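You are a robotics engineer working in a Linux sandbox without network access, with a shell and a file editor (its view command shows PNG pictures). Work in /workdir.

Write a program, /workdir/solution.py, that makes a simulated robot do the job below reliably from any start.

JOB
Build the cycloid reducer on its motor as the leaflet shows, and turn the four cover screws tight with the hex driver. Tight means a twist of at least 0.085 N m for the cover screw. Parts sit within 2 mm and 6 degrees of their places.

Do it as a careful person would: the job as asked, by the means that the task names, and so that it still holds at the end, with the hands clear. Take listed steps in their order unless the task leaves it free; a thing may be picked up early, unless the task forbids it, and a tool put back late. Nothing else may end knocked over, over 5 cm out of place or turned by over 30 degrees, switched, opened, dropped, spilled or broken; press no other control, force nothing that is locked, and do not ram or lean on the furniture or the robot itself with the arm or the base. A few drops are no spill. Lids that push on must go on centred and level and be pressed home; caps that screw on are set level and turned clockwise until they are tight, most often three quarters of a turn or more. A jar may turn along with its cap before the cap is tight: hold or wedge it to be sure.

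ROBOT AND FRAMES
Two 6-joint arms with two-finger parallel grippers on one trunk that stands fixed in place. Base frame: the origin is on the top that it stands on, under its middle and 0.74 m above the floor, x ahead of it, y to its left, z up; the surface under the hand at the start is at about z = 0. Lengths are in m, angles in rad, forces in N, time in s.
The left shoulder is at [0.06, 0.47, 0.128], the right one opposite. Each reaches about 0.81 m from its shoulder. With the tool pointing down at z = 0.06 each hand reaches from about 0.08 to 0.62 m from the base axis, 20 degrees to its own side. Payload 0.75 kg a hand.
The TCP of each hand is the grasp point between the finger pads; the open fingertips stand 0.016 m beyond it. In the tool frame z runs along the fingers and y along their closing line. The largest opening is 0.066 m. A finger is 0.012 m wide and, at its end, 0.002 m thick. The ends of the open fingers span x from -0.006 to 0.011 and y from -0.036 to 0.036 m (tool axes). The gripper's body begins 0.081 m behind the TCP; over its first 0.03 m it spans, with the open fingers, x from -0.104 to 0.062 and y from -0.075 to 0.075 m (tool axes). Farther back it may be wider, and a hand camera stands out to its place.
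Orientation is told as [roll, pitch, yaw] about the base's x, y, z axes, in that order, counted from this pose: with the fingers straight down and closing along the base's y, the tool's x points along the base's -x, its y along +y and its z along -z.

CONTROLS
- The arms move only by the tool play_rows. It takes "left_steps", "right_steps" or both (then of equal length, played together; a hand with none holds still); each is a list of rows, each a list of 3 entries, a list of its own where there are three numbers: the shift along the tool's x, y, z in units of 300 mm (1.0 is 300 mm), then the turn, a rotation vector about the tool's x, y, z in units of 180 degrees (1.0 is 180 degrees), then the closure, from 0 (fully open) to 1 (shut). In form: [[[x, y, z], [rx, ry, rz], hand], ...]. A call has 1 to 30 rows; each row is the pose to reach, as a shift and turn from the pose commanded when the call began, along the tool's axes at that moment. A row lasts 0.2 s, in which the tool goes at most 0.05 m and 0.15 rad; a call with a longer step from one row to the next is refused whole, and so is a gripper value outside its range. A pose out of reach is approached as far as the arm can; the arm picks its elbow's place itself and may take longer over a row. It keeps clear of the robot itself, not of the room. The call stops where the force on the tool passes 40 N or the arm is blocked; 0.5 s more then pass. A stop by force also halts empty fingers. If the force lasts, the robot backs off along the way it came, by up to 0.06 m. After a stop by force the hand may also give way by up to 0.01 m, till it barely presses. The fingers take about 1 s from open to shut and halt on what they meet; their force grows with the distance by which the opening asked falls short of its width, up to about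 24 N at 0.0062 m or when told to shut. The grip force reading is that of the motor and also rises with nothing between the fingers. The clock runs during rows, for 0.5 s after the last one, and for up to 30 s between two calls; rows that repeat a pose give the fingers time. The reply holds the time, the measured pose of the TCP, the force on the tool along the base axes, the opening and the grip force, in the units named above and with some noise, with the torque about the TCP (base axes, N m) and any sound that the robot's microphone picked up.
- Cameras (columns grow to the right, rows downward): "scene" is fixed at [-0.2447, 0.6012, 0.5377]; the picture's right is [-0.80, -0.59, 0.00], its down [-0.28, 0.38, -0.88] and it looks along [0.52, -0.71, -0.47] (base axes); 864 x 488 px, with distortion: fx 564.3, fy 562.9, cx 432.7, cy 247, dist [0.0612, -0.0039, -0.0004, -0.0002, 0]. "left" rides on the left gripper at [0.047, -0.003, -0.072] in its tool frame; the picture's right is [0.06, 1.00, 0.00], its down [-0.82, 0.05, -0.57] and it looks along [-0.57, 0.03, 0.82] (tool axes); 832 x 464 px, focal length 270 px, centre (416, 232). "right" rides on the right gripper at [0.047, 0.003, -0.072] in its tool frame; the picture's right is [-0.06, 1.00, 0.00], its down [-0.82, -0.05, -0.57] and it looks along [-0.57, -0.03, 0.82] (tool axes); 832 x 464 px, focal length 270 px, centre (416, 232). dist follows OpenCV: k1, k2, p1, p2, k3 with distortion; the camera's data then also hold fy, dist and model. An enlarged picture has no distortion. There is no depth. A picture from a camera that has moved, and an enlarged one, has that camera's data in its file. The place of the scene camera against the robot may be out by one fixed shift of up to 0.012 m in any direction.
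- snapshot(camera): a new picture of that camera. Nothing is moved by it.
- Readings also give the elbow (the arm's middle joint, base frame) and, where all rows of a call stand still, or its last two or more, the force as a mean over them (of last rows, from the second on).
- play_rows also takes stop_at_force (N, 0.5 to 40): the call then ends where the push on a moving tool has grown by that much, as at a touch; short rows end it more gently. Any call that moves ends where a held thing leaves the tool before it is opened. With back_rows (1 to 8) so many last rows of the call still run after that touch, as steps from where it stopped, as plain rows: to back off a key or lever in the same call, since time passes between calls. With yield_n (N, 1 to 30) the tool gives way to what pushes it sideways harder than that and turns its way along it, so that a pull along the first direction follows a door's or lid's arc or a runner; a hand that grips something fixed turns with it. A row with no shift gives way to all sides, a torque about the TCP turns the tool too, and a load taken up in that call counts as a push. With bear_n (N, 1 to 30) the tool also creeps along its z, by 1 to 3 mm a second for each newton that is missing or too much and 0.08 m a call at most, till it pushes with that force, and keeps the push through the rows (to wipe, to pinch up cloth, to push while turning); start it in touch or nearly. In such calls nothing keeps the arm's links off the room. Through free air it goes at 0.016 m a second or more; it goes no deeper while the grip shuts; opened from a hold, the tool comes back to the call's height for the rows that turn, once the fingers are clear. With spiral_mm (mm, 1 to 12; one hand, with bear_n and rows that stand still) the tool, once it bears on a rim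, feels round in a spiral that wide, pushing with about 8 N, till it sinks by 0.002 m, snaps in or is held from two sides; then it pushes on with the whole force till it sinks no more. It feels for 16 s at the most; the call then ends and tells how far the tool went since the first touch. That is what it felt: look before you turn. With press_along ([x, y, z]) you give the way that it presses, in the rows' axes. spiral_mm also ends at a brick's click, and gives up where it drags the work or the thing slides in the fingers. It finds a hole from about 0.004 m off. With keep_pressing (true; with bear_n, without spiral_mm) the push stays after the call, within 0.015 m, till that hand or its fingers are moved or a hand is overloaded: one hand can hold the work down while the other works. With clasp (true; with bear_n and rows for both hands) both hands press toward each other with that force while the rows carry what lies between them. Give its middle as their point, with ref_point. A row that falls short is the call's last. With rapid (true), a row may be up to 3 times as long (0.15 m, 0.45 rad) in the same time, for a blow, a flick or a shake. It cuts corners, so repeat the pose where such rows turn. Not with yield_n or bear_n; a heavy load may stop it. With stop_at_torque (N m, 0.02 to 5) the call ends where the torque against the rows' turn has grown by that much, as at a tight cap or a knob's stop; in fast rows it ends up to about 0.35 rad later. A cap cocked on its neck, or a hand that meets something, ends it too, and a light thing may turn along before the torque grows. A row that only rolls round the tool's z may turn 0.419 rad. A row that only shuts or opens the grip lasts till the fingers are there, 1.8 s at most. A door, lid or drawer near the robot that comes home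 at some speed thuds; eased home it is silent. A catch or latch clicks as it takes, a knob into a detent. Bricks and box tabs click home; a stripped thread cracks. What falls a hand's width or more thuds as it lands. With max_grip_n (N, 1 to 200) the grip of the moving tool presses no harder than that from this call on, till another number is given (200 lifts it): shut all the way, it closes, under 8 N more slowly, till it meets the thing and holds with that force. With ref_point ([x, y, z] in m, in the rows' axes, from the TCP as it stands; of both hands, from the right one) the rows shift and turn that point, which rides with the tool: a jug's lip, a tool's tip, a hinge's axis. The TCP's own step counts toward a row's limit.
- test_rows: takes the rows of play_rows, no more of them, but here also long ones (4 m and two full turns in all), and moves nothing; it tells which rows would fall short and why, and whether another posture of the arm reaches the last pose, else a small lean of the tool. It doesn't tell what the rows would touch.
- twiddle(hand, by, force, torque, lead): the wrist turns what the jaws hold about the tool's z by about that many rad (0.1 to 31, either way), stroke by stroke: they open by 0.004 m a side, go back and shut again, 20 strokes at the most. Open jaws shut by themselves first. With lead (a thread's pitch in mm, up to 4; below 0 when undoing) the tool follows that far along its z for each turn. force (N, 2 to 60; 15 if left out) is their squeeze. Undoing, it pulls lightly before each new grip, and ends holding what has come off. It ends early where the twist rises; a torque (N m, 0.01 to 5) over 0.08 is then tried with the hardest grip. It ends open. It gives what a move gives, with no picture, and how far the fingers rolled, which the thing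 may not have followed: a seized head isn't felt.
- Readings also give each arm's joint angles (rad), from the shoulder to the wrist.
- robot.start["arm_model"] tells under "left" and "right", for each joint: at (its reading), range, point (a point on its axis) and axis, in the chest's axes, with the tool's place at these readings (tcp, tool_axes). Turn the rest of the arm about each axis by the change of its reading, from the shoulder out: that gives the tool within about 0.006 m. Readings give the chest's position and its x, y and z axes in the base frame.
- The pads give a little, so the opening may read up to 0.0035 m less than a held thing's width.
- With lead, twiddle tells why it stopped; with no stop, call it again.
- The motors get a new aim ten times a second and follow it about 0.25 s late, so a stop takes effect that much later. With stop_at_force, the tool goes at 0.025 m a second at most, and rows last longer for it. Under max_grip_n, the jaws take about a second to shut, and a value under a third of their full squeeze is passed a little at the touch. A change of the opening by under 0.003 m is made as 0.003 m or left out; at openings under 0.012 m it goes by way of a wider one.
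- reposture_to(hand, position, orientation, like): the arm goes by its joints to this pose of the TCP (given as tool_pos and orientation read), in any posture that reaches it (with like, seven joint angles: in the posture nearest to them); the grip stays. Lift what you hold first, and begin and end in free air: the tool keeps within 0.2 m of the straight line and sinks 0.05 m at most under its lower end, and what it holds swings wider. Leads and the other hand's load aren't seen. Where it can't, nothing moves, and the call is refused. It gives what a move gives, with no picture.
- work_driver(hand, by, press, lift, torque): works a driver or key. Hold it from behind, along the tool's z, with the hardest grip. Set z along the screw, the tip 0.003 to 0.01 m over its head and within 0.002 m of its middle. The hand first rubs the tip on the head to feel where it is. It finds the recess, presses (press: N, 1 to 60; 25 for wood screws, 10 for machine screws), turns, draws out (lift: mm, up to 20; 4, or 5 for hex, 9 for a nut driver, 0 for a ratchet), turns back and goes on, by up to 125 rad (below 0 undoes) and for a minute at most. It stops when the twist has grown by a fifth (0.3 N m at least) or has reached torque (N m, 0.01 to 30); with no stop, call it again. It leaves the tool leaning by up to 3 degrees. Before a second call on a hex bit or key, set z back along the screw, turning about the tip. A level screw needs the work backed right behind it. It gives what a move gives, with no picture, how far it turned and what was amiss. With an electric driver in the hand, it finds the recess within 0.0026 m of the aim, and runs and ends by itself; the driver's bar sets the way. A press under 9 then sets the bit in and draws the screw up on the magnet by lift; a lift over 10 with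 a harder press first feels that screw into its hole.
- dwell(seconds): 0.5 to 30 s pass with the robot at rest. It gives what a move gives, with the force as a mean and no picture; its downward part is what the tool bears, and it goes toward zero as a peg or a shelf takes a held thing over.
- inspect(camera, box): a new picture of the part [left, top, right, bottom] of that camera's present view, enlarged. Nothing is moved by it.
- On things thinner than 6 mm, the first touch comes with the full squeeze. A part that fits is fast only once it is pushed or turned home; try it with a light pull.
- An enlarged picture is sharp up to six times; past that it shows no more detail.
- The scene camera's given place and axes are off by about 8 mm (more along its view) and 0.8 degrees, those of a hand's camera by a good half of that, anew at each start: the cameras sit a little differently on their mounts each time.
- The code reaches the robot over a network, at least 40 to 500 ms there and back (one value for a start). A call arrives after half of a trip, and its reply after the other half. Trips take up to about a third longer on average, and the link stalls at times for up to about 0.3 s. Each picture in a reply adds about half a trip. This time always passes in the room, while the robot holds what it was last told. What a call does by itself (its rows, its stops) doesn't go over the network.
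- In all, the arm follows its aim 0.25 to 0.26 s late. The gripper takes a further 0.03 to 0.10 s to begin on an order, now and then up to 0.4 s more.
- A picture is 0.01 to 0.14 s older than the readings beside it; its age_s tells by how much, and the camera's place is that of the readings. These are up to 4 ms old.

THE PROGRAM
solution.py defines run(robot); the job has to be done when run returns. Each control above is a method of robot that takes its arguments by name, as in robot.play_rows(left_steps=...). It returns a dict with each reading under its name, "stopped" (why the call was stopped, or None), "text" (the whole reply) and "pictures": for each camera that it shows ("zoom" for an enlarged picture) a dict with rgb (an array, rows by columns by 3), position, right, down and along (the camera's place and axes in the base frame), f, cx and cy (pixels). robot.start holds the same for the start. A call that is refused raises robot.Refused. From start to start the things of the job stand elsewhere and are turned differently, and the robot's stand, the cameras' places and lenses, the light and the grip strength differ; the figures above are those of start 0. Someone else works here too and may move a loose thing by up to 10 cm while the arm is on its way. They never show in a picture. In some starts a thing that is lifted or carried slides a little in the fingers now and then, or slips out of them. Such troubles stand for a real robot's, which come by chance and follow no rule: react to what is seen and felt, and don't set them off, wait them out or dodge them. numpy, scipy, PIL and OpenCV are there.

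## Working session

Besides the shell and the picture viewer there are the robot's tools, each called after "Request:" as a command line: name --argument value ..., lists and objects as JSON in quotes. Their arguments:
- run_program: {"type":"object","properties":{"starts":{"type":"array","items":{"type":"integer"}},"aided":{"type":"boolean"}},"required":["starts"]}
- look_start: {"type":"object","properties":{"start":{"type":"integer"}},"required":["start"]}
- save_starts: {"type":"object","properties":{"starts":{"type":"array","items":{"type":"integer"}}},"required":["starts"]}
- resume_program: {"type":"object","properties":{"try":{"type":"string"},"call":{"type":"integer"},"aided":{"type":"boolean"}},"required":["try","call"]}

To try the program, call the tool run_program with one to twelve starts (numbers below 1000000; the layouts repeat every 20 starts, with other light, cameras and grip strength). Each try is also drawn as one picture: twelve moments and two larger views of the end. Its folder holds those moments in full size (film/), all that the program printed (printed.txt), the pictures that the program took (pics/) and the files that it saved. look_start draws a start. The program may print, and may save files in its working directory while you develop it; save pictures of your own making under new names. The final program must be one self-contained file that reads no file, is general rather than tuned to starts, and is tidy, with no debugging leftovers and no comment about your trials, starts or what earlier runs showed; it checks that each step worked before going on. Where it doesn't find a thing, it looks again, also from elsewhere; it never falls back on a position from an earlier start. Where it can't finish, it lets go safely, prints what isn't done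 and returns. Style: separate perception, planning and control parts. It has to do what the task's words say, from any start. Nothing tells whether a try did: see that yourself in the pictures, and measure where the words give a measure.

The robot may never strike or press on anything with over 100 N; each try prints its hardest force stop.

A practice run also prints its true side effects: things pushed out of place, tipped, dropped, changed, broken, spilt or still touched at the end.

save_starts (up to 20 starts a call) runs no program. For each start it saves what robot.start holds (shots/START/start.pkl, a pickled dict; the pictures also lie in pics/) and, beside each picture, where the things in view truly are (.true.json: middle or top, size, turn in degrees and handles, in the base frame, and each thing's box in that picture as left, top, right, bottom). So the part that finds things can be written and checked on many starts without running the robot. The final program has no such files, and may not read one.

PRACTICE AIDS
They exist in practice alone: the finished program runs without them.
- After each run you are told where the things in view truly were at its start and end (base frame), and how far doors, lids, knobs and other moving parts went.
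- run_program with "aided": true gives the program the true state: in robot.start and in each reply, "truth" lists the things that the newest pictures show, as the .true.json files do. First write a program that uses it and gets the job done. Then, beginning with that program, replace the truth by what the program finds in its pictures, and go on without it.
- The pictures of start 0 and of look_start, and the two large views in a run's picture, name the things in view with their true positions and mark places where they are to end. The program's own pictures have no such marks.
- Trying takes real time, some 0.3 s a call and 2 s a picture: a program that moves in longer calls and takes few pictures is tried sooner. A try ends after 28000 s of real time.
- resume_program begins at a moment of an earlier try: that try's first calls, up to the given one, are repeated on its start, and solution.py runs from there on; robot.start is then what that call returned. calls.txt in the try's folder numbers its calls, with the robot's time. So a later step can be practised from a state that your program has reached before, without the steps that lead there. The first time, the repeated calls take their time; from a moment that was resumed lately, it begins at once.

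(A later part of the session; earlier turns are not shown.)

View /workdir/v/m.png

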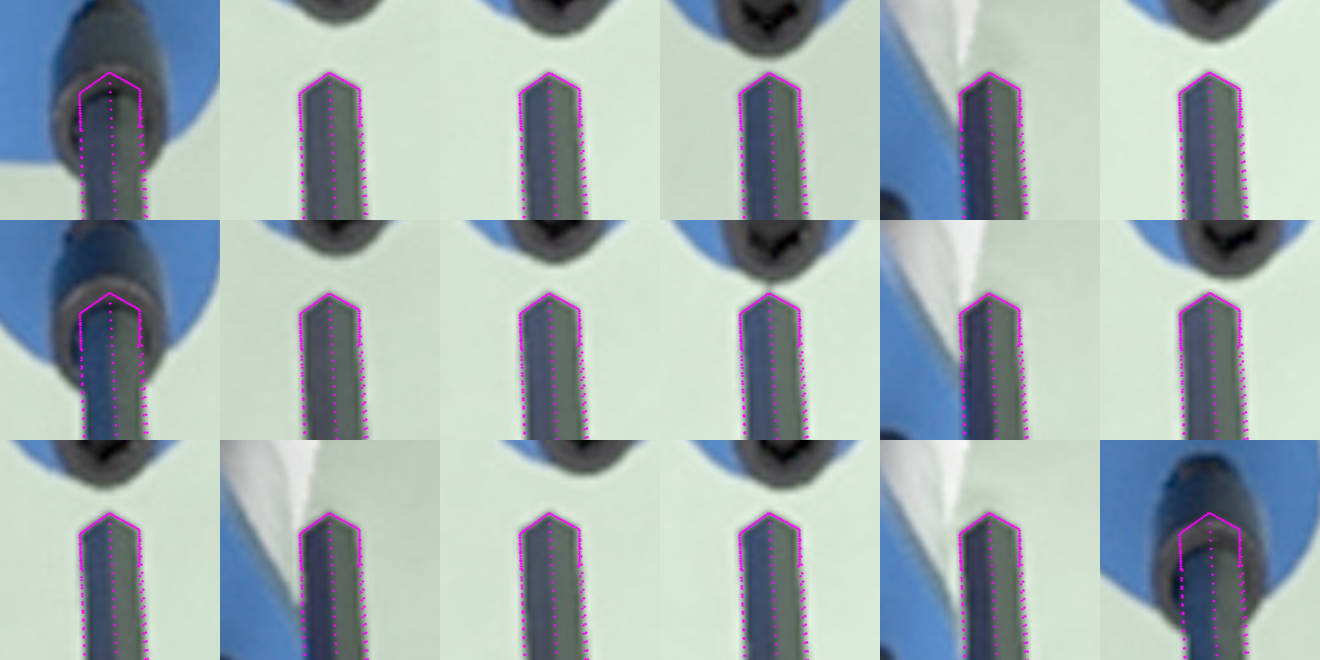

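```bash
cd /workdir && cat src/i_drive.py && cat src/e4_drive.py
```

```text
# ======================================================================================
# Control: driving the screws
# ======================================================================================

THREAD_PITCH = 1.0 * MM
SOCKET_DEPTH = 3.6 * MM
SOCKET_PLAY = 4 * DEG
LEAD_IN = 7 * DEG
TIGHT_TORQUE = 0.1


def twist_stops(move, *args):
    """Makes a turning move; True if it ended at the twist of a tight screw."""
    try:
        move(*args, stop_at_torque=TIGHT_TORQUE)
    except Stopped as stop:
        if "torque" not in str(stop):
            raise
        return True
    return False


class Socket:
    """The socket in a screw's head: where its rim is, the yaw at which the bit fits, and how low it is to come."""

    def __init__(self, top, yaw, end):
        self.top, self.yaw, self.end = top, yaw, end

    @property
    def nearly_down(self):
        return self.top[2] - self.end < 0.0015

    def follow(self, yaw):
        """Takes in that the screw was turned to this yaw."""
        self.top, self.yaw = self.top - (self.yaw - yaw) / (2 * math.pi) * THREAD_PITCH * UP, yaw

    def wind_back(self, high):
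        """Takes for its yaw the greatest one, up to high, at which the bit fits too."""
        self.yaw = high - (high - self.yaw) % SIXTH


class Driver:
    """Works the hex driver stroke by stroke.

    bias is how far from where it was seen a socket is felt, and misses how often in a row the bit failed to enter.
    """

    def __init__(self, cell, scout, fitter):
        self.cell, self.scene, self.scout, self.fitter = cell, cell.scene, scout, fitter
        self.first_hold, self.bias, self.misses = None, np.zeros(3), 0

    @property
    def arm(self):
        return next((arm for arm in self.cell.arms if arm.load and arm.load.kind is DRIVER), None)

    @property
    def tip(self):
        return apply(self.arm.hand, self.arm.held[:3, 3])

    def slipped(self):
        moved = pose_twist(inverse(self.first_hold) @ self.arm.held)
        return norm(moved[3:]) > 8 * DEG or abs(moved[2]) > 0.007

    def span(self, screw):
        return stroke_span(self.scene.obstacles(self.scene.tool), self.arm.chain, self.arm.held, screw.top)

    def equip(self, screws):
        """Sees to it that an arm holds the driver in a way that suits the first of these screws."""
        if self.arm and (self.slipped() or not self.span(screws[0])):
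            self.stow()
        if not self.arm:
            tool, heads, arms = self.scene.tool, [screw.top for screw in screws], self.cell.arms
            self.scout.observe(sorted(arms, key=lambda arm: norm(arm.chain.shoulder - tool.middle)), tool)
            plan = plan_driver(self.scene.obstacles(tool), arms, tool.pose, heads, self.cell.setbacks)
            if plan.arm is None:
                raise Trouble("no way to bring the driver to the screw")
            self.first_hold = inverse(plan.grasp.hand)
            self.fitter.take(plan.arm, tool, plan.grasp)
            self.scout.check_hold(plan.arm)
            self.first_hold = plan.arm.held

    def stow(self):
        """Puts the driver back into its stand as it stood."""
        arm, tool, home = self.arm, self.scene.tool, self.scene.tool.pose
        self.cell.go(arm, arm.posture(shifted(home, (STAND_DEPTH + CLEAR) * UP) @ inverse(arm.held)))
        self.fitter.insert(arm, lambda: home, STAND_DEPTH, 0.004)
        self.fitter.release(arm)
        self.fitter.check_seat(arm, tool, home, [0])

    def sight(self, screw, yaw):
        """Measures a screw's head from beside the driver."""
        arm, motor = self.arm, self.scene.fixtures["motor"]
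        hand = pose(screw.top, rot_z(yaw)) @ inverse(arm.held)
        ahead = unit((screw.top - apply(hand, arm.mount[:3, 3])) * (1, 1, 0))
        self.cell.go(arm, arm.posture(shifted(hand, 0.022 * UP - 0.03 * ahead + 0.014 * np.cross(UP, ahead))))
        self.scout.check_hold(arm)
        place = pose([*apply(inverse(motor), screw.top)[:2], TIGHT_HEIGHT])
        tight = self.scout.sight(arm, place)
        view = arm.look(screw.top, 0.02)
        fit = fit_seated(view, SCREW, tight, np.arange(0, 0.008, 0.0015))
        if fit.share < 0.35:
            raise Trouble("a screw's head is not to be seen")
        screw.pose = motor @ shifted(place, (fit.pose[2, 3] - tight[2, 3]) * UP)
        yaw = heading(fit_socket(view, fit.pose).pose[:3, 0])
        return Socket(apply(fit.pose, SCREW.height * UP) + self.bias, yaw, tight[2, 3] + SCREW.height)

    def guide(self, top, stations, press=0.0, straighten=0.0, **options):
        """Takes the bit through stations, each a yaw and the height (mm) of its tip over a point.

        With straighten, the hand leans so as to undo that share of the driver's slip in the fingers.
        """
        arm = self.arm
        grasp = inverse(straightened(arm.held, self.first_hold, straighten))
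        arm.move([arm.posture(pose(top + height * MM * UP, rot_z(yaw)) @ grasp) for yaw, height in stations],
                 press, arm.held[:3, 3], **options)

    def set_bit(self, socket):
        """Presses the bit onto the head, turning it through the socket's play; True if it went in."""
        arm, aim, yaw = self.arm, socket.top + MISSES[self.misses % len(MISSES)], socket.yaw
        arm.sink(pose(aim, rot_z(yaw + LEAD_IN)) @ inverse(arm.held), 0.004)
        arm.sought = arm.angles
        stations = [(yaw + LEAD_IN, z) for z in (3, 1, -1, -2, -2)] + [(yaw + a * DEG, -2) for a in (5, 3, 1, -1, -2)]
        self.guide(aim, stations, np.r_[0, 0, 0, 3, 7, [10] * 5])
        if socket.top[2] - self.tip[2] < 0.6 * SOCKET_DEPTH:
            self.misses += 1
            return False
        self.scout.check_hold(arm)
        felt = self.tip + SOCKET_DEPTH * UP - socket.top
        shift = felt * (0.5, 0.5, 0.3 if felt[2] > 0 else 0.7)
        socket.top, self.bias, self.misses = socket.top + shift, self.bias + shift * (1, 1, 0), 0
        return True

    def turn(self, socket, end):
        """Turns the screw clockwise, gently near the end of its thread; True if the twist stopped the hand."""
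        rows = math.ceil((socket.yaw - end) / (0.06 if socket.nearly_down else 0.125))
        stations = [(yaw, -2) for yaw in np.linspace(socket.yaw - 2 * DEG, end, rows + 1)[1:]]
        socket.follow(end + SOCKET_PLAY)
        return twist_stops(self.guide, socket.top, stations, 6, 0.5)

    def return_stroke(self, socket, high):
        """Draws the bit out of the socket and takes it back to where the next stroke begins."""
        start = socket.yaw
        socket.wind_back(high)
        back = np.linspace(start, socket.yaw + LEAD_IN, math.ceil((socket.yaw - start) / 0.135) + 2)
        stations = [(start, z) for z in (-2, -2, 2, 6, 10, 14)] + [(yaw, 15) for yaw in back]
        self.guide(socket.top, stations, np.r_[4, np.zeros(len(stations) - 1)])
        self.scout.check_hold(self.arm)

    def resists(self):
        """Eases off and tries the screw again; True if the twist stops the hand once more."""
        arm, tip = self.arm, self.tip
        arm.nudge([turned(pose(-0.002 * UP), tip, a * DEG * UP) for a in (3, 6, 6)])
        return twist_stops(arm.nudge, [turned(pose(), tip, -a * DEG * UP) for a in range(2, 28, 2)])

    def withdraw(self):
        """Takes the twist off the bit and lifts it out of the socket."""
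        arm, tip = self.arm, self.tip
        arm.nudge([turned(pose(z * MM * UP), tip, SOCKET_PLAY * UP) for z in (0, 0, 4, 8, 12, 18, 26, 35)])
        arm.renew_aim()

    def work(self, socket, low, high):
        """Makes strokes between these yaws for as long as that goes well; True once the screw resists."""
        arm = self.arm
        socket.wind_back(high)
        self.cell.go(arm, arm.posture(pose(socket.top + 0.016 * UP, rot_z(socket.yaw + LEAD_IN)) @ inverse(arm.held)))
        for _ in range(60):
            if self.set_bit(socket):
                opening = arm.opening
                stopped = self.turn(socket, low)
                wrung = abs(arm.opening - opening) > 0.0004
                if stopped or wrung:
                    resisted = wrung or self.resists()
                    self.withdraw()
                    return resisted
            else:
                socket.follow(socket.yaw - SOCKET_PLAY)
            self.return_stroke(socket, high)
            if self.slipped() or self.misses and self.misses % 2 == 0:
                break
        return False

    def tighten(self, screws):
        """Turns the first of these screws till it stops the hand and its head is seen to be down."""
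        screw, stopped = screws[0], False
        for _ in range(20):
            self.equip(screws)
            span = self.span(screw)
            if not span:
                raise Trouble("no room to turn the driver")
            socket = self.sight(screw, span[1])
            if stopped and socket.nearly_down:
                screw.tight = True
                return
            stopped = self.work(socket, *span)
        raise Trouble("a screw does not get tight")


# ======================================================================================
# Planning: the driver's grasp and its strokes
# ======================================================================================

SIXTH = 60 * DEG


def driver_grasp(yaw, lean):
    """The hand in the driver's frame, on two flats of the handle, with the camera on the lower side."""
    rotation = hand_rotation(yaw, -lean)
    return pose(DRIVER.hold * UP - rotation @ HANDLE_PAD, rotation)


def straightened(held, straight, share):
    """The driver's pose in the hand, swung part of the way back to a former direction about the fingers' hold."""
    return turned(held, HANDLE_PAD, share * rot_vector(turn_onto(held[:3, 2], straight[:3, 2])))


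def stroke_span(obstacles, chain, held, head):
    """The least and the greatest yaw of the widest stroke that the arm can make on this screw head, or None."""
    yaws = np.arange(120) * 6 * DEG
    postures = []
    for yaw in yaws[:60]:
        low, high = (chain.reach(pose(head + lift * UP, rot_z(yaw)) @ inverse(held)) for lift in (-0.004, 0.012))
        easy = max(strain(chain, low), strain(chain, high)) < 1.5
        postures.append(low if easy and obstacles.arm_gap(chain, low, DRIVER.width) > 0.012 else None)
    best, first = (0.0, 0.0), 0
    for k, (before, here) in enumerate(zip(postures * 2, (postures * 2)[1:]), 1):
        if before is None or here is None or np.abs(here - before).max() > 0.3:
            first = k
        best = max(best, (yaws[first], yaws[k]), key=lambda span: span[1] - span[0])
    sixths = min(int((best[1] - best[0] - 14 * DEG) // SIXTH), 4)
    return tuple(sum(best) / 2 + way * (sixths * SIXTH + 5 * DEG) / 2 for way in (-1, 1)) if sixths > 0 else None


def plan_driver(obstacles, arms, placement, heads, setbacks):
    """The arm and grasp that serve the first of these screw heads, and the others as well as may be."""
    best = Plan()
    for arm in arms:
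        for lean in np.array([15, 24, 30, 36, 42]) * DEG:
            hands = [driver_grasp(k * SIXTH, lean) for k in range(6)]
            costs = [approach_cost(obstacles, arm.chain, placement @ hand, DRIVER.width + PLAY, 0.07)
                     + setback_cost(setbacks, arm, placement @ hand) for hand in hands]
            if min(costs) < math.inf:
                hand = hands[np.argmin(costs)]
                strokes = [stroke_span(obstacles, arm.chain, inverse(hand), head) for head in heads]
                cost = min(costs) + sum(2 * (1 + lean) / (span[1] - span[0]) if span else 4 for span in strokes)
                if strokes[0] and cost < best.cost:
                    best = Plan(cost, arm, Grasp(hand, DRIVER.width, 0.0))
    return best
```

```bash
cd /workdir && cat src/h_fit.py && cat src/z_run.py
```

```text
# ======================================================================================
# Control: taking, setting down and fitting
# ======================================================================================


class Fitter:
    """Moves things with the fingers."""

    def __init__(self, cell, scout):
        self.cell, self.scene, self.scout = cell, cell.scene, scout

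    def take(self, arm, thing, grasp):
        kind, opening = thing.kind, grasp.width + PLAY
        clear = apply(thing.pose, kind.points)[:, 2].max() - apply(thing.pose @ grasp.hand, TIP_CORNERS)[:, 2].min() + 0.003
        hover = max(HOVER, clear + 0.014)
        arm.grip(opening)
        self.cell.go(arm, arm.posture(shifted(thing.pose @ grasp.hand, hover * UP)))
        fit = fit_resting(arm.look(thing.middle, kind.size + 0.008), kind, thing.pose, 0.005)
        if fit.share < 0.5:
            raise Trouble("the %s is not under the fingers" % kind.name)
        thing.pose = fit.pose
        hand = thing.pose @ grasp.hand
        arm.sink(hand, clear)
        if arm.lower(hand, 0.001 if kind is SCREW else 0.0) > 0.004:
            raise Trouble("the fingers met something above the %s" % kind.name)
        held = inverse(arm.hand) @ thing.pose
        arm.grip(0)
        if not -0.0035 < arm.opening - grasp.width < 0.0025:
            raise Trouble("the fingers missed the %s" % kind.name)
        arm.load, arm.held = thing, shifted(held, (0, inverse(grasp.hand)[1, 3] - held[1, 3], 0))
        arm.rise(hover)

    def release(self, arm):
        """Eases the push, lets the load go where it is, and draws back."""
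        sought = arm.chain.true_hand(arm.sought)
        arm.glide(shifted(sought, max(arm.hand[2, 3] - sought[2, 3] - 0.0007, 0) * UP))
        thing, arm.load = arm.load, None
        thing.pose = arm.hand @ arm.held
        arm.grip(arm.opening + PLAY)
        tips = apply(arm.hand, TIP_CORNERS)[:, 2].min()
        arm.rise(max(HOVER, apply(thing.pose, thing.kind.points)[:, 2].max() - tips + 0.015))

    def set_down(self, arm, target):
        """Sets the load down on the bench in this pose."""
        thing, hand = arm.load, target @ inverse(arm.held)
        self.cell.go(arm, arm.posture(shifted(hand, HOVER * UP)))
        arm.sink(hand, 0.006)
        arm.lower(hand, 0.002)
        self.release(arm)
        thing.pose = target

    @staticmethod
    def coax(arm, hand, slack):
        """Lowers the load to this pose of the hand, circling where it catches; tells whether it got there."""
        efforts, beyond = ((), 0.002) if arm.load.kind is SCREW else (((0.0025, 5), (0.003, 8)), 0.0)
        left, tries = arm.lower(hand, beyond), 0
        while left > slack and tries < len(efforts):
            before, left, tries = left, arm.circle(hand, arm.held[:3, 3], *efforts[tries]), tries + 1
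            if before - left > 0.002:
                left, tries = arm.lower(hand), 0
        return left <= slack

    def insert(self, arm, find_target, entry, slack):
        """Lowers the load into a seat, trying round about where it does not go in; gives the seat's pose."""
        for miss in MISSES:
            self.scout.check_hold(arm)
            target = find_target()
            hand = shifted(target, miss) @ inverse(arm.held)
            arm.sink(hand, entry + 0.003)
            if self.coax(arm, hand, slack):
                return target
            arm.glide(shifted(hand, (entry + CLEAR) * UP))
        raise Trouble("the %s does not go in" % arm.load.kind.name)

    @staticmethod
    def press_on(arm, seat):
        """Centres the ring in the fingers on the end of its shaft and pushes it down."""
        hand = seat @ inverse(arm.held)
        arm.circle(hand, arm.held[:3, 3], 0.002, 6)
        arm.push(hand, arm.held[:3, 3], 28)

    def press_home(self, thing, seat):
        """Pushes a ring down its shaft with both fingertips; gives the arm that did it."""
        plan = self.cell.planner(thing).press(seat)
        if plan.arm is None:
            raise Trouble("no arm can press the %s" % thing.kind.name)
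        arm, left = plan.arm, thing.pose[2, 3] - seat[2, 3]
        self.cell.go(arm, arm.posture(shifted(plan.target @ plan.grasp.hand, (left + HOVER) * UP)))
        arm.grip(plan.grasp.width)
        seen = fit_seated(arm.look(thing.middle, 0.03), thing.kind, seat, [left], 0.002)
        hand = pose([*seen.pose[:2, 3], seat[2, 3]], plan.target[:3, :3]) @ plan.grasp.hand
        arm.sink(hand, left + 0.004)
        arm.lower(hand)
        arm.push(hand, TIP_CORNERS.mean(0), 32)
        arm.glide(shifted(hand, (arm.height_over(hand) + HOVER) * UP), 0.005)
        return arm

    def check_seat(self, arm, thing, seat, heights):
        """Measures a part that was let go over its seat; gives how far it stands above it."""
        fit = fit_seated(arm.look(apply(seat, thing.kind.middle), thing.kind.size + 0.012), thing.kind, seat, heights)
        if fit.share < 0.4 or angle_between(fit.pose[:3, 2], seat[:3, 2]) > 5 * DEG:
            raise Trouble("the %s is not on its seat" % thing.kind.name)
        thing.pose = fit.pose
        return fit.pose[2, 3] - seat[2, 3]

    def fetch(self, seat):
        """Takes up a part for this seat, by way of better places on the bench if need be; gives its target."""
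        motor = self.scene.fixtures["motor"]
        target, rise = motor @ seat.pose, seat.entry + CLEAR
        plans = [(self.cell.planner(thing).direct(target, rise), thing) for thing in self.scene.loose(seat.kind)]
        plan, thing = min(plans, key=lambda pair: (not pair[1].on_motor, pair[0].cost))
        for _ in range(4):
            arms = sorted(self.cell.arms, key=lambda arm: (arm is not plan.arm, norm(arm.chain.shoulder - thing.middle)))
            self.scout.observe(arms, thing)
            plan, final = self.cell.planner(thing).plan(target, rise)
            if plan.arm is None:
                break
            self.take(plan.arm, thing, plan.grasp)
            if final:
                self.cell.go(plan.arm, plan.arm.posture(shifted(plan.target, rise * UP) @ inverse(plan.arm.held)))
                return plan.arm, inverse(motor) @ plan.target
            self.set_down(plan.arm, plan.target)
        raise Trouble("no way to bring the %s to its seat" % seat.kind.name)

    def fit(self, seat):
        """Brings a part to its seat and makes sure that it is home."""
        arm, place = self.fetch(seat)
        thing = arm.load
        home = self.insert(arm, lambda: self.scout.sight(arm, place), seat.entry, seat.slack)
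        if seat.kind is BEARING:
            self.press_on(arm, home)
        self.release(arm)
        height = self.check_seat(arm, thing, home, np.arange(0, seat.slack + 0.002, 0.002))
        for _ in range(3):
            if seat.kind is BEARING and height > 0.001:
                height = self.check_seat(self.press_home(thing, home), thing, home, np.arange(0, height + 0.002, 0.002))
        if height > 0.0015:
            raise Trouble("the %s stands %.0f mm above its seat" % (seat.kind.name, height / MM))
        twist = heading((inverse(home) @ thing.pose)[:3, 0]) if seat.kind.period else 0.0
        thing.pose, thing.seated = self.scene.fixtures["motor"] @ seat.pose @ pose(rotation=rot_z(twist)), True


# ======================================================================================
# The job
# ======================================================================================


class Job:
    def __init__(self, robot):
        self.robot, self.cell = robot, Cell(robot)
        self.scene, self.scout = self.cell.scene, Scout(self.cell)
        self.fitter = Fitter(self.cell, self.scout)
        self.driver = Driver(self.cell, self.scout, self.fitter)
        self.unsure = False

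    def persist(self, step, tries):
        """Runs a step; after trouble it backs off and tries again."""
        for _ in range(tries):
            try:
                return step()
            except (Trouble, self.robot.Refused) as trouble:
                print("Trying again, since", trouble)
                with contextlib.suppress(Trouble, self.robot.Refused):
                    self.back_off()
        raise Trouble("too many tries")

    def back_off(self):
        """Remembers where it went wrong, and lifts the hand off whatever it touches."""
        arm, self.unsure = self.cell.active, True
        self.cell.setbacks.append((arm, arm.hand))
        if arm.load and arm.opening < 0.6 * arm.load.kind.width:
            self.scene.things.remove(arm.load)
            arm.load = None
        if not arm.load:
            arm.grip(max(arm.opening, FULL_OPENING * (1 - arm.closure)) + PLAY * (arm.closure == 1))
        if arm.hand[2, 3] < 0.25:
            arm.rise(HOVER)

    def empty_hands(self):
        for arm in self.cell.arms:
            if arm is self.driver.arm:
                self.driver.stow()
            elif arm.load:
                plan = self.cell.planner(arm.load).put_away(arm)
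                if plan.arm is None:
                    raise Trouble("no place to set the %s down" % arm.load.kind.name)
                self.fitter.set_down(arm, plan.target)

    def fit_next(self, kind):
        self.empty_hands()
        if self.unsure or not self.scene.loose(kind):
            self.scene.find_parts(self.scout.views(self.scout.survey()))
            self.unsure = False
        if not self.scene.loose(kind):
            raise Trouble("no %s is to be seen" % kind.name)
        self.fitter.fit(self.scene.next_seat(kind))

    def build(self):
        self.persist(self.scout.get_bearings, 3)
        for kind in PARTS:
            while len(self.scene.seated(kind)) < kind.count:
                self.cell.setbacks.clear()
                self.persist(lambda: self.fit_next(kind), 10)
        screws = [screw for screw in self.scene.seated(SCREW) if not screw.tight]
        while screws:
            self.persist(lambda: self.driver.tighten(screws), 6)
            screws.pop(0)

    def leave(self):
        self.empty_hands()
        for arm in sorted(self.cell.arms, key=lambda arm: arm is not self.cell.active):
            self.cell.park(arm)

    def undone(self):
        missing = ["%d of %d %s not fitted" % (kind.count - len(self.scene.seated(kind)), kind.count, kind.name)
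                   for kind in PARTS if len(self.scene.seated(kind)) < kind.count]
        slack = SCREW.count - sum(screw.tight for screw in self.scene.seated(SCREW))
        return (missing + ["%d screws not tight" % slack] * (slack > 0)
                + ["the %s still in the hand" % arm.load.kind.name for arm in self.cell.arms if arm.load])


def run(robot):
    job = Job(robot)
    with contextlib.suppress(Trouble):
        job.build()
    with contextlib.suppress(Trouble):
        job.persist(job.leave, 4)
    print("Not done: " + "; ".join(job.undone()) if job.undone() else "The reducer is built and its screws are tight.")
```

```bash
cd /workdir && cat src/f_arm.py && cat dev.py
```

```text
# ======================================================================================
# Control: one arm with its hand and camera
# ======================================================================================


class Trouble(Exception):
    """A step did not go as planned."""


class Stopped(Trouble):
    """The robot ended a move early."""


class Arm:
    """Moves one arm.  Poses are those of the real fingers; aim is the pose last commanded, as it is read.

    load is the thing in the fingers and held its pose in the hand's frame.
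    """

    def __init__(self, robot, side):
        self.robot, self.side, self.chain = robot, side, Chain(side)
        self.note(robot.start)
        self.aim, self.sought, self.aim_known = self.chain.command(self.angles), self.angles, False
        self.closure, self.trim = 0.0, np.zeros(6)
        self.lens = View(robot.start["pictures"][side])
        self.mount = self.given_mount = inverse(self.reading) @ self.lens.camera
        self.load, self.held, self.parked = None, None, False

    def note(self, reply):
        turn = Rotation.from_euler("xyz", reply[self.side + "_orientation"]).as_matrix() @ FINGERS_DOWN
        self.opening = reply[self.side + "_grip_width"]
        self.angles = np.delete(reply[self.side + "_joint angles"], 2)
        self.read(pose(reply[self.side + "_tool_pos"], turn))
        return reply

    def read(self, reading):
        angles = self.chain.angles(reading)
        self.reading, self.angles = reading, self.angles if angles is None else angles

    @property
    def hand(self):
        return self.chain.true_hand(self.angles)

    def posture(self, hand):
        angles = self.chain.reach(hand)
        if angles is None:
            raise Trouble("a pose is beyond the %s arm's reach" % self.side)
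        return angles

    def play(self, aims, **options):
        """Commands these poses, in rows that are short enough."""
        rows = []
        for last, aim in zip([self.aim] + aims, aims):
            step = difference(aim, last)
            count = math.ceil(max(norm(step[:3]) / 0.048, norm(step[3:]) / 0.145, 1))
            rows += [between(last, aim, (k + 1) / count) for k in range(count)]
        while rows:
            twists = []
            while rows and len(twists) < 30 and (not twists or norm(twists[-1][3:]) < 2.6):
                last = rows.pop(0)
                twists.append(pose_twist(inverse(self.aim) @ last))
            steps = [[(twist[:3] / 0.3).tolist(), (twist[3:] / math.pi).tolist(), self.closure] for twist in twists]
            reply = self.note(self.robot.play_rows(**{self.side + "_steps": steps}, **options))
            self.aim = last
            if reply["stopped"] or "out of reach" in reply["text"]:
                self.aim = self.reading if "now the measured" in reply["text"] else self.chain.command(self.angles)
                self.sought, self.aim_known = self.angles, False
                raise Stopped(reply["stopped"] or "the %s arm fell short" % self.side)

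    def move(self, postures, press=0.0, point=(0, 0, 0), **options):
        """Goes through these joint angles row by row, making up for the joints' sag and friction."""
        aims = [self.chain.command(angles, np.clip((angles - earlier) / 0.002, -1, 1), force, point)
                for angles, earlier, force in zip(postures, [self.sought] * 3 + postures, press * np.ones(len(postures)))]
        self.sought, self.parked = postures[-1], False
        self.play([pose(aim[:3, 3] + self.trim[:3], rot(self.trim[3:]) @ aim[:3, :3]) for aim in aims], **options)

    def nudge(self, motions, **options):
        """Moves the hand by these motions of the base frame, wherever the commanded pose may be."""
        self.play([self.aim @ inverse(self.hand) @ motion @ self.hand for motion in motions], **options)
        self.sought = self.angles

    def renew_aim(self):
        """Orders the present pose outright, so that the commanded pose is known."""
        aim = self.chain.command(self.angles)
        turn = Rotation.from_matrix(aim[:3, :3] @ FINGERS_DOWN).as_euler("xyz")
        self.note(self.robot.reposture_to(hand=self.side, position=aim[:3, 3].tolist(), orientation=turn.tolist(),
                                          like=np.insert(self.angles, 2, 0).tolist()))
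        self.aim, self.aim_known = aim, True

    def travel(self, obstacles, goal):
        """Goes to these joint angles round the obstacles."""
        if not self.aim_known:
            self.renew_aim()
        load = apply(self.held, self.load.kind.points) if self.load else None
        corners = plan_route(obstacles, self.chain, self.angles, goal, self.opening, load)
        if corners is None:
            raise Trouble("no clear way for the %s arm" % self.side)
        postures = [self.angles]
        for corner in corners:
            postures += row_steps(self.chain, postures[-1], corner) + [corner]
        self.sought, self.trim = self.angles, np.zeros(6)
        self.move(postures)

    def glide(self, hand, step=0.008, **options):
        """Goes straight to a pose, by at most this shift a row."""
        start = self.chain.true_hand(self.sought)
        way = difference(hand, start)
        count = math.ceil(max(norm(way[:3]) / step, norm(way[3:]) / 0.1, 1) - 1e-6)
        self.move([self.posture(between(start, hand, (k + 1) / count)) for k in range(count)], **options)

    def rise(self, height):
        """Goes straight up, and toward the shoulder where the arm is too short for that."""
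        self.glide(self.chain.true_hand(raised(self.chain, self.sought, height)))

    def sink(self, hand, height):
        """Comes down to this height over a pose by stages, and at each makes up for what the joints are off."""
        for extra, gain in ((0.009, 0.8), (0.004, 0.5), (0.0, 0.35)):
            goal = shifted(hand, (height + extra) * UP)
            self.sought = self.angles
            self.glide(goal, 0.003)
            self.trim += gain * difference(goal, self.hand)

    def height_over(self, hand):
        return self.hand[2, 3] - hand[2, 3]

    def lower(self, hand, beyond=0.0):
        """Goes down to a pose, or that much beyond, or till it meets something; gives the height that is left."""
        height = min(self.chain.true_hand(self.sought)[2, 3] - hand[2, 3], self.height_over(hand) + 0.001)
        while True:
            height, before = max(height - 0.003, -beyond), self.height_over(hand)
            self.glide(shifted(hand, height * UP), 0.001)
            left = self.height_over(hand)
            if height == -beyond or left - height > (0.0033 if before - left < 0.0012 else 0.005):
                return left

    def circle(self, hand, point, radius, force):
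        """Circles over a pose, at the present height, while this point of the hand presses straight down."""
        middle = shifted(hand, (self.height_over(hand) - 0.001) * UP)
        sizes = np.r_[np.linspace(0.3, 1, 6), np.ones(6), np.linspace(1, 0, 8)]
        self.move([self.posture(shifted(middle, size * radius * level(0.8 * k))) for k, size in enumerate(sizes)],
                  force, point)
        return self.height_over(hand)

    def push(self, hand, point, most):
        """Presses this point of the hand down toward a pose, the harder the less it gives."""
        force = 8
        with contextlib.suppress(Stopped):
            while force <= most:
                before = self.height_over(hand)
                self.glide(shifted(hand, max(before - 0.003, 0) * UP), 0.001, press=force, point=point)
                force += 4 if before - self.height_over(hand) < 0.0015 else 0

    def grip(self, opening):
        closure = float(np.clip(1 - opening / FULL_OPENING, 0, 1))
        if closure != self.closure:
            self.closure = closure
            self.play([self.aim])

    def picture(self, box):
        view = View(self.robot.inspect(camera=self.side, box=[float(edge) for edge in box])["pictures"]["zoom"])
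        self.read(view.camera @ inverse(self.given_mount))
        view.camera = self.hand @ self.mount
        block_fingers(view, self.hand, self.opening)
        return view

    def look(self, point, radius):
        """An enlarged picture of what lies within radius of this point."""
        local = apply(inverse(self.hand @ self.mount), point)
        size = np.array([self.lens.width, self.lens.height])
        half = size / 2 / np.clip(size[1] / 2 * local[2] ** 2 / norm(local) / radius / self.lens.f, 1, 6)
        middle = np.clip(self.lens.pixels(local), half, size - half)
        return self.picture([*(middle - half), *(middle + half)])

    def find_mount(self):
        """Finds the camera's seat on the hand from where it sees the open fingertips."""
        view = self.picture([187, 20, 645, 275.4])
        fit = fit_fingers(view, self.hand, self.opening)
        if fit.share > 0.8:
            self.mount = inverse(fit.pose) @ view.camera
        return fit.share > 0.8


"""dev harness: logs, overlays, resumable state"""
import os,sys,pickle,time,traceback,copy
import sol
from sol import *
from s3 import NAMES
np.set_printoptions(linewidth=200,suppress=True,precision=1)
def mmdeg(t): return np.round(np.asarray(t)*[1000,1000,1000,57.3,57.3,57.3],1)
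G=dict(calls=0,t=0,truth=[],n=0,depth=0,t0=time.time(),reply=None,trouble=0)
def log(*a):
    if G.get('quiet') and a[0]=='sink': return
    with open('log.txt','a') as f: print('[%d %.0fs]'%(G['calls'],G['t'])+' '*G['depth'],*a,file=f)
class Spy:
    def __init__(s,r): s.r=r;s.start=r.start;s.Refused=r.Refused
    def __getattr__(s,k):
        if k.startswith('__'): raise AttributeError(k)
        def f(**kw):
            G['calls']+=1;r=getattr(s.r,k)(**kw);G['t']=r.get('time',G['t'])
            if 'truth' in r and r.get('pictures'): G['truth']=r['truth']
            if 'left_force' in r: G['reply']=r
            x=[l for l in r['text'].split('\n') if l and not l.startswith(('stops so far','time','left_','right_','chest','left joints','right joints'))]
            if x and k!='inspect': log('TEXT',k,' | '.join(x)[:300])
            return r
        return f
def overlay(view,shape,T,im=None,col=(255,0,255),r=12):
    im=view.rgb[...,::-1].copy() if im is None else im
    cs,_=cv2.findContours(view.blocked,cv2.RETR_LIST,cv2.CHAIN_APPROX_SIMPLE);cv2.drawContours(im,cs,-1,(0,160,255),1)
    _,px,_=visible_edges(view,shape,T)
    for u in px: cv2.circle(im,tuple(np.round((u-0.5)*16).astype(int).tolist()),r,col,-1,cv2.LINE_AA,4)
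    return im
def vstate(s):
    d={k:v for k,v in s.__dict__.items() if k not in('colours','_blurred','rgb','blocked')}
    d['jpg']=cv2.imencode('.jpg',s.rgb,[1,97,cv2.IMWRITE_JPEG_SAMPLING_FACTOR,cv2.IMWRITE_JPEG_SAMPLING_FACTOR_444])[1];d['png']=cv2.imencode('.png',s.blocked)[1];return d
def vload(s,d):
    s.__dict__.update(d);s.rgb=cv2.imdecode(s.__dict__.pop('jpg'),1);s.blocked=cv2.imdecode(s.__dict__.pop('png'),0);s._blurred={}
View.__getstate__=vstate;View.__setstate__=vload
def kind_named(n): return getattr(sol,n.upper())
Kind.__reduce__=lambda s:(kind_named,(s.name,))
def terr(kind,T):
    c=apply(T,kind.middle);ts=[t for t in G['truth'] if NAMES.get(t['name'])==kind.name]
    if not ts: return ''
    t=min(ts,key=lambda t:norm(c-t['centre']));s='true-err %s'%((c-t['centre'])*1000)
    if kind.period and kind is not DRIVER: s+=' yaw %.1f'%(wrap(heading(T[:3,0])-(t['yaw']+{'cam':0,'cover':0}.get(kind.name,30))*DEG,kind.period)/DEG)
    return s+' tilt %s'%t['tilt']
nest=[0]
def spyfit(name,describe):
    old=getattr(sol,name)
    def f(*a,**kw):
        nest[0]+=1;t=time.process_time()
        try: r=old(*a,**kw)
        finally: nest[0]-=1
        if nest[0]==0:
            G['n']+=1;view,shape,guess,kind=describe(*a);os.makedirs('fits',exist_ok=True);fn='fits/%03d_%s%s'%(G['n'],name[4:],'_'+kind.name if kind else '')
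            cv2.imwrite(fn+'.jpg',overlay(view,shape,r.pose));pickle.dump((name,a,kw,r.pose,G['truth']),open(fn+'.pkl','wb'))
            c=kind.middle if kind else np.zeros(3)
            log(fn[5:],'%.2f/%d'%(r.share,r.count),mmdeg(difference(r.pose@pose(c),guess@pose(c))),terr(kind,r.pose) if kind else '','%.1fs'%(time.process_time()-t))
        return r
    setattr(sol,name,f)
def spy(cls,name,before=None,after=None):
    old=getattr(cls,name)
    def f(*a,**kw):
        if before: log(name,before(*a,**kw))
        G['depth']+=1
        try: r=old(*a,**kw)
        finally: G['depth']-=1
        if after: log(name,'->',after(r,*a,**kw))
        return r
    setattr(cls,name,f)
def force(A): return 'F%s'%G['reply'][A.side+'_force']
def lean(H): return 'lean %.0f'%(math.acos(min(1,-H[2,2]))/DEG)
def install():
    spyfit('fit_fingers',lambda v,h,o:(v,finger_shape(o),h,None))
    spyfit('fit_motor',lambda v,s,g,*r:(v,s,g,None))
    spyfit('fit_resting',lambda v,k,p,*a:(v,k.shape,p,k))
    spyfit('fit_fallen',lambda v,k,p,*a:(v,k.shape,p,k))
    spyfit('fit_held',lambda v,k,h,g,*a:(v,held_screw_shape() if k is SCREW else k.shape,h@g,k))
    spyfit('fit_assembly',lambda v,s,m,*a:(v,s,m,None))
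    spyfit('fit_seated',lambda v,k,s,*a:(v,head_shape() if k is SCREW else k.shape,s,k))
    spy(Arm,'sink',after=lambda r,A,H,h:'%s trim %s'%(mmdeg(difference(A.hand,shifted(H,h*UP))),A.trim[:3]*1000))
    spy(Arm,'lower',after=lambda r,A,H,*a:'%s %s'%(mmdeg(difference(A.hand,H)),force(A)))
    spy(Arm,'circle',after=lambda r,A,H,*a:'%s %s %s'%(mmdeg(difference(A.hand,H)),force(A),a[1:]))
    spy(Arm,'push',after=lambda r,A,H,*a:'%s %s'%(mmdeg(difference(A.hand,H)),force(A)))
    spy(Fitter,'take',lambda s,A,t,g:'%s %s at %s %s cost %.1f'%(A.side,t.kind.name,np.round(t.middle*1000),lean(t.pose@g.hand),g.cost),lambda r,s,A,*a:'w %.1f'%(A.opening*1000))
    spy(Fitter,'set_down',lambda s,A,T:T[:3,3]*1000)
    spy(Fitter,'insert',lambda s,A,*a:'%s %s'%(A.side,lean(A.hand)))
    spy(Fitter,'press_home',lambda s,t,*a:'',lambda r,*a:r.side)
    spy(Fitter,'fit',lambda s,seat:'===== %s %d'%(seat.kind.name,len(s.scene.seated(seat.kind))))
    spy(Scene,'find_parts',after=lambda r,s,v:'%s'%{k.name:len(s.loose(k)) for k in PARTS if s.loose(k)})
    spy(Scene,'find_fixtures',after=lambda r,s,v:'%s %s'%(r,{k:(np.round(p[:2,3]*1000).tolist(),round(heading(p[:3,0])/DEG)) for k,p in s.fixtures.items()}))
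    def tz(top): return [t['foot_top_z'][1] for t in G['truth'] if t['name']=='cover screw' and norm(np.array(t['centre'][:2])-top[:2])<.018]
    def ty(top): return [t['yaw'] for t in G['truth'] if t['name']=='cover screw' and norm(np.array(t['centre'][:2])-top[:2])<.018]
    oldpk=Driver.set_bit
    def set_bit(s,k):
        top=k.top;m=MISSES[s.misses%len(MISSES)];h0=mmdeg(pose_twist(inverse(s.first_hold)@s.arm.held));G['quiet']=1
        try: r=oldpk(s,k)
        finally: G['quiet']=0
        log('peck yaw %.0f (%s) miss %s tip %s %s top %s T %s held %s %s'%(k.yaw/DEG,[round(wrap(k.yaw-(y+30)*DEG,SIXTH)/DEG) for y in ty(top)],m[:2]*1000,(s.tip-top)*1000,'in' if r else 'OUT',k.top*1000,tz(top),h0,mmdeg(pose_twist(inverse(s.first_hold)@s.arm.held))[:2]));return r
    Driver.set_bit=set_bit
    spy(Driver,'turn',after=lambda r,s,k,e:'%.0f tip %s %s w %.1f'%(e/DEG,(s.tip-k.top)*1000,'STOP'*r,s.arm.opening*1000))
    spy(Driver,'resists',after=lambda r,s:'%s w %.1f'%(r,s.arm.opening*1000))
    spy(Driver,'stow',lambda s:'')
    spy(Driver,'tighten',lambda s,sc:'===== %d left'%len(sc))
    old=Job.back_off
    def back_off(s):
        G['trouble']+=1;log('TROUBLE',repr(sys.exc_info()[1]));
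        if G['trouble']>G.get('max_trouble',99): raise SystemExit_()
        return old(s)
    Job.back_off=back_off
    oldp=Job.persist
    def persist(s,step,tries):
        r=s.robot;s.robot=None
        for A in s.cell.arms: A.robot=None
        pickle.dump((s,G['n']),open('state_%d.pkl'%G['calls'],'wb'));s.robot=r
        for A in s.cell.arms: A.robot=r
        if G.get('until') and G['until'](s): raise SystemExit_()
        return oldp(s,step,tries)
    Job.persist=persist
class SystemExit_(Exception): pass
def go(robot,state=None,body=None,**kw):
    G.update(kw);install();robot=Spy(robot)
    try:
        if state is None: sol.run(robot)
        else:
            job,G['n']=pickle.load(open(state,'rb'));job.robot=robot
            for A in job.cell.arms: A.robot=robot
            job.driver.__dict__={**Driver(job.cell,job.scout,job.fitter).__dict__,**job.driver.__dict__}
            G['calls']=int(state.split('_')[-1][:-4])
            if body: body(job)
            else:
                Scout.get_bearings=lambda s:None;Job.__new__=lambda c,*a:job if a else object.__new__(c);Job.__init__=lambda s,r:None
                sol.run(robot)
    except SystemExit_: print('stopped by dev')
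    except Exception: log(traceback.format_exc());print(traceback.format_exc()[-600:])
    print('calls',G['calls'],'sim %.0f'%G['t'],'real %.0f'%(time.time()-G['t0']),'troubles',G['trouble'])
```

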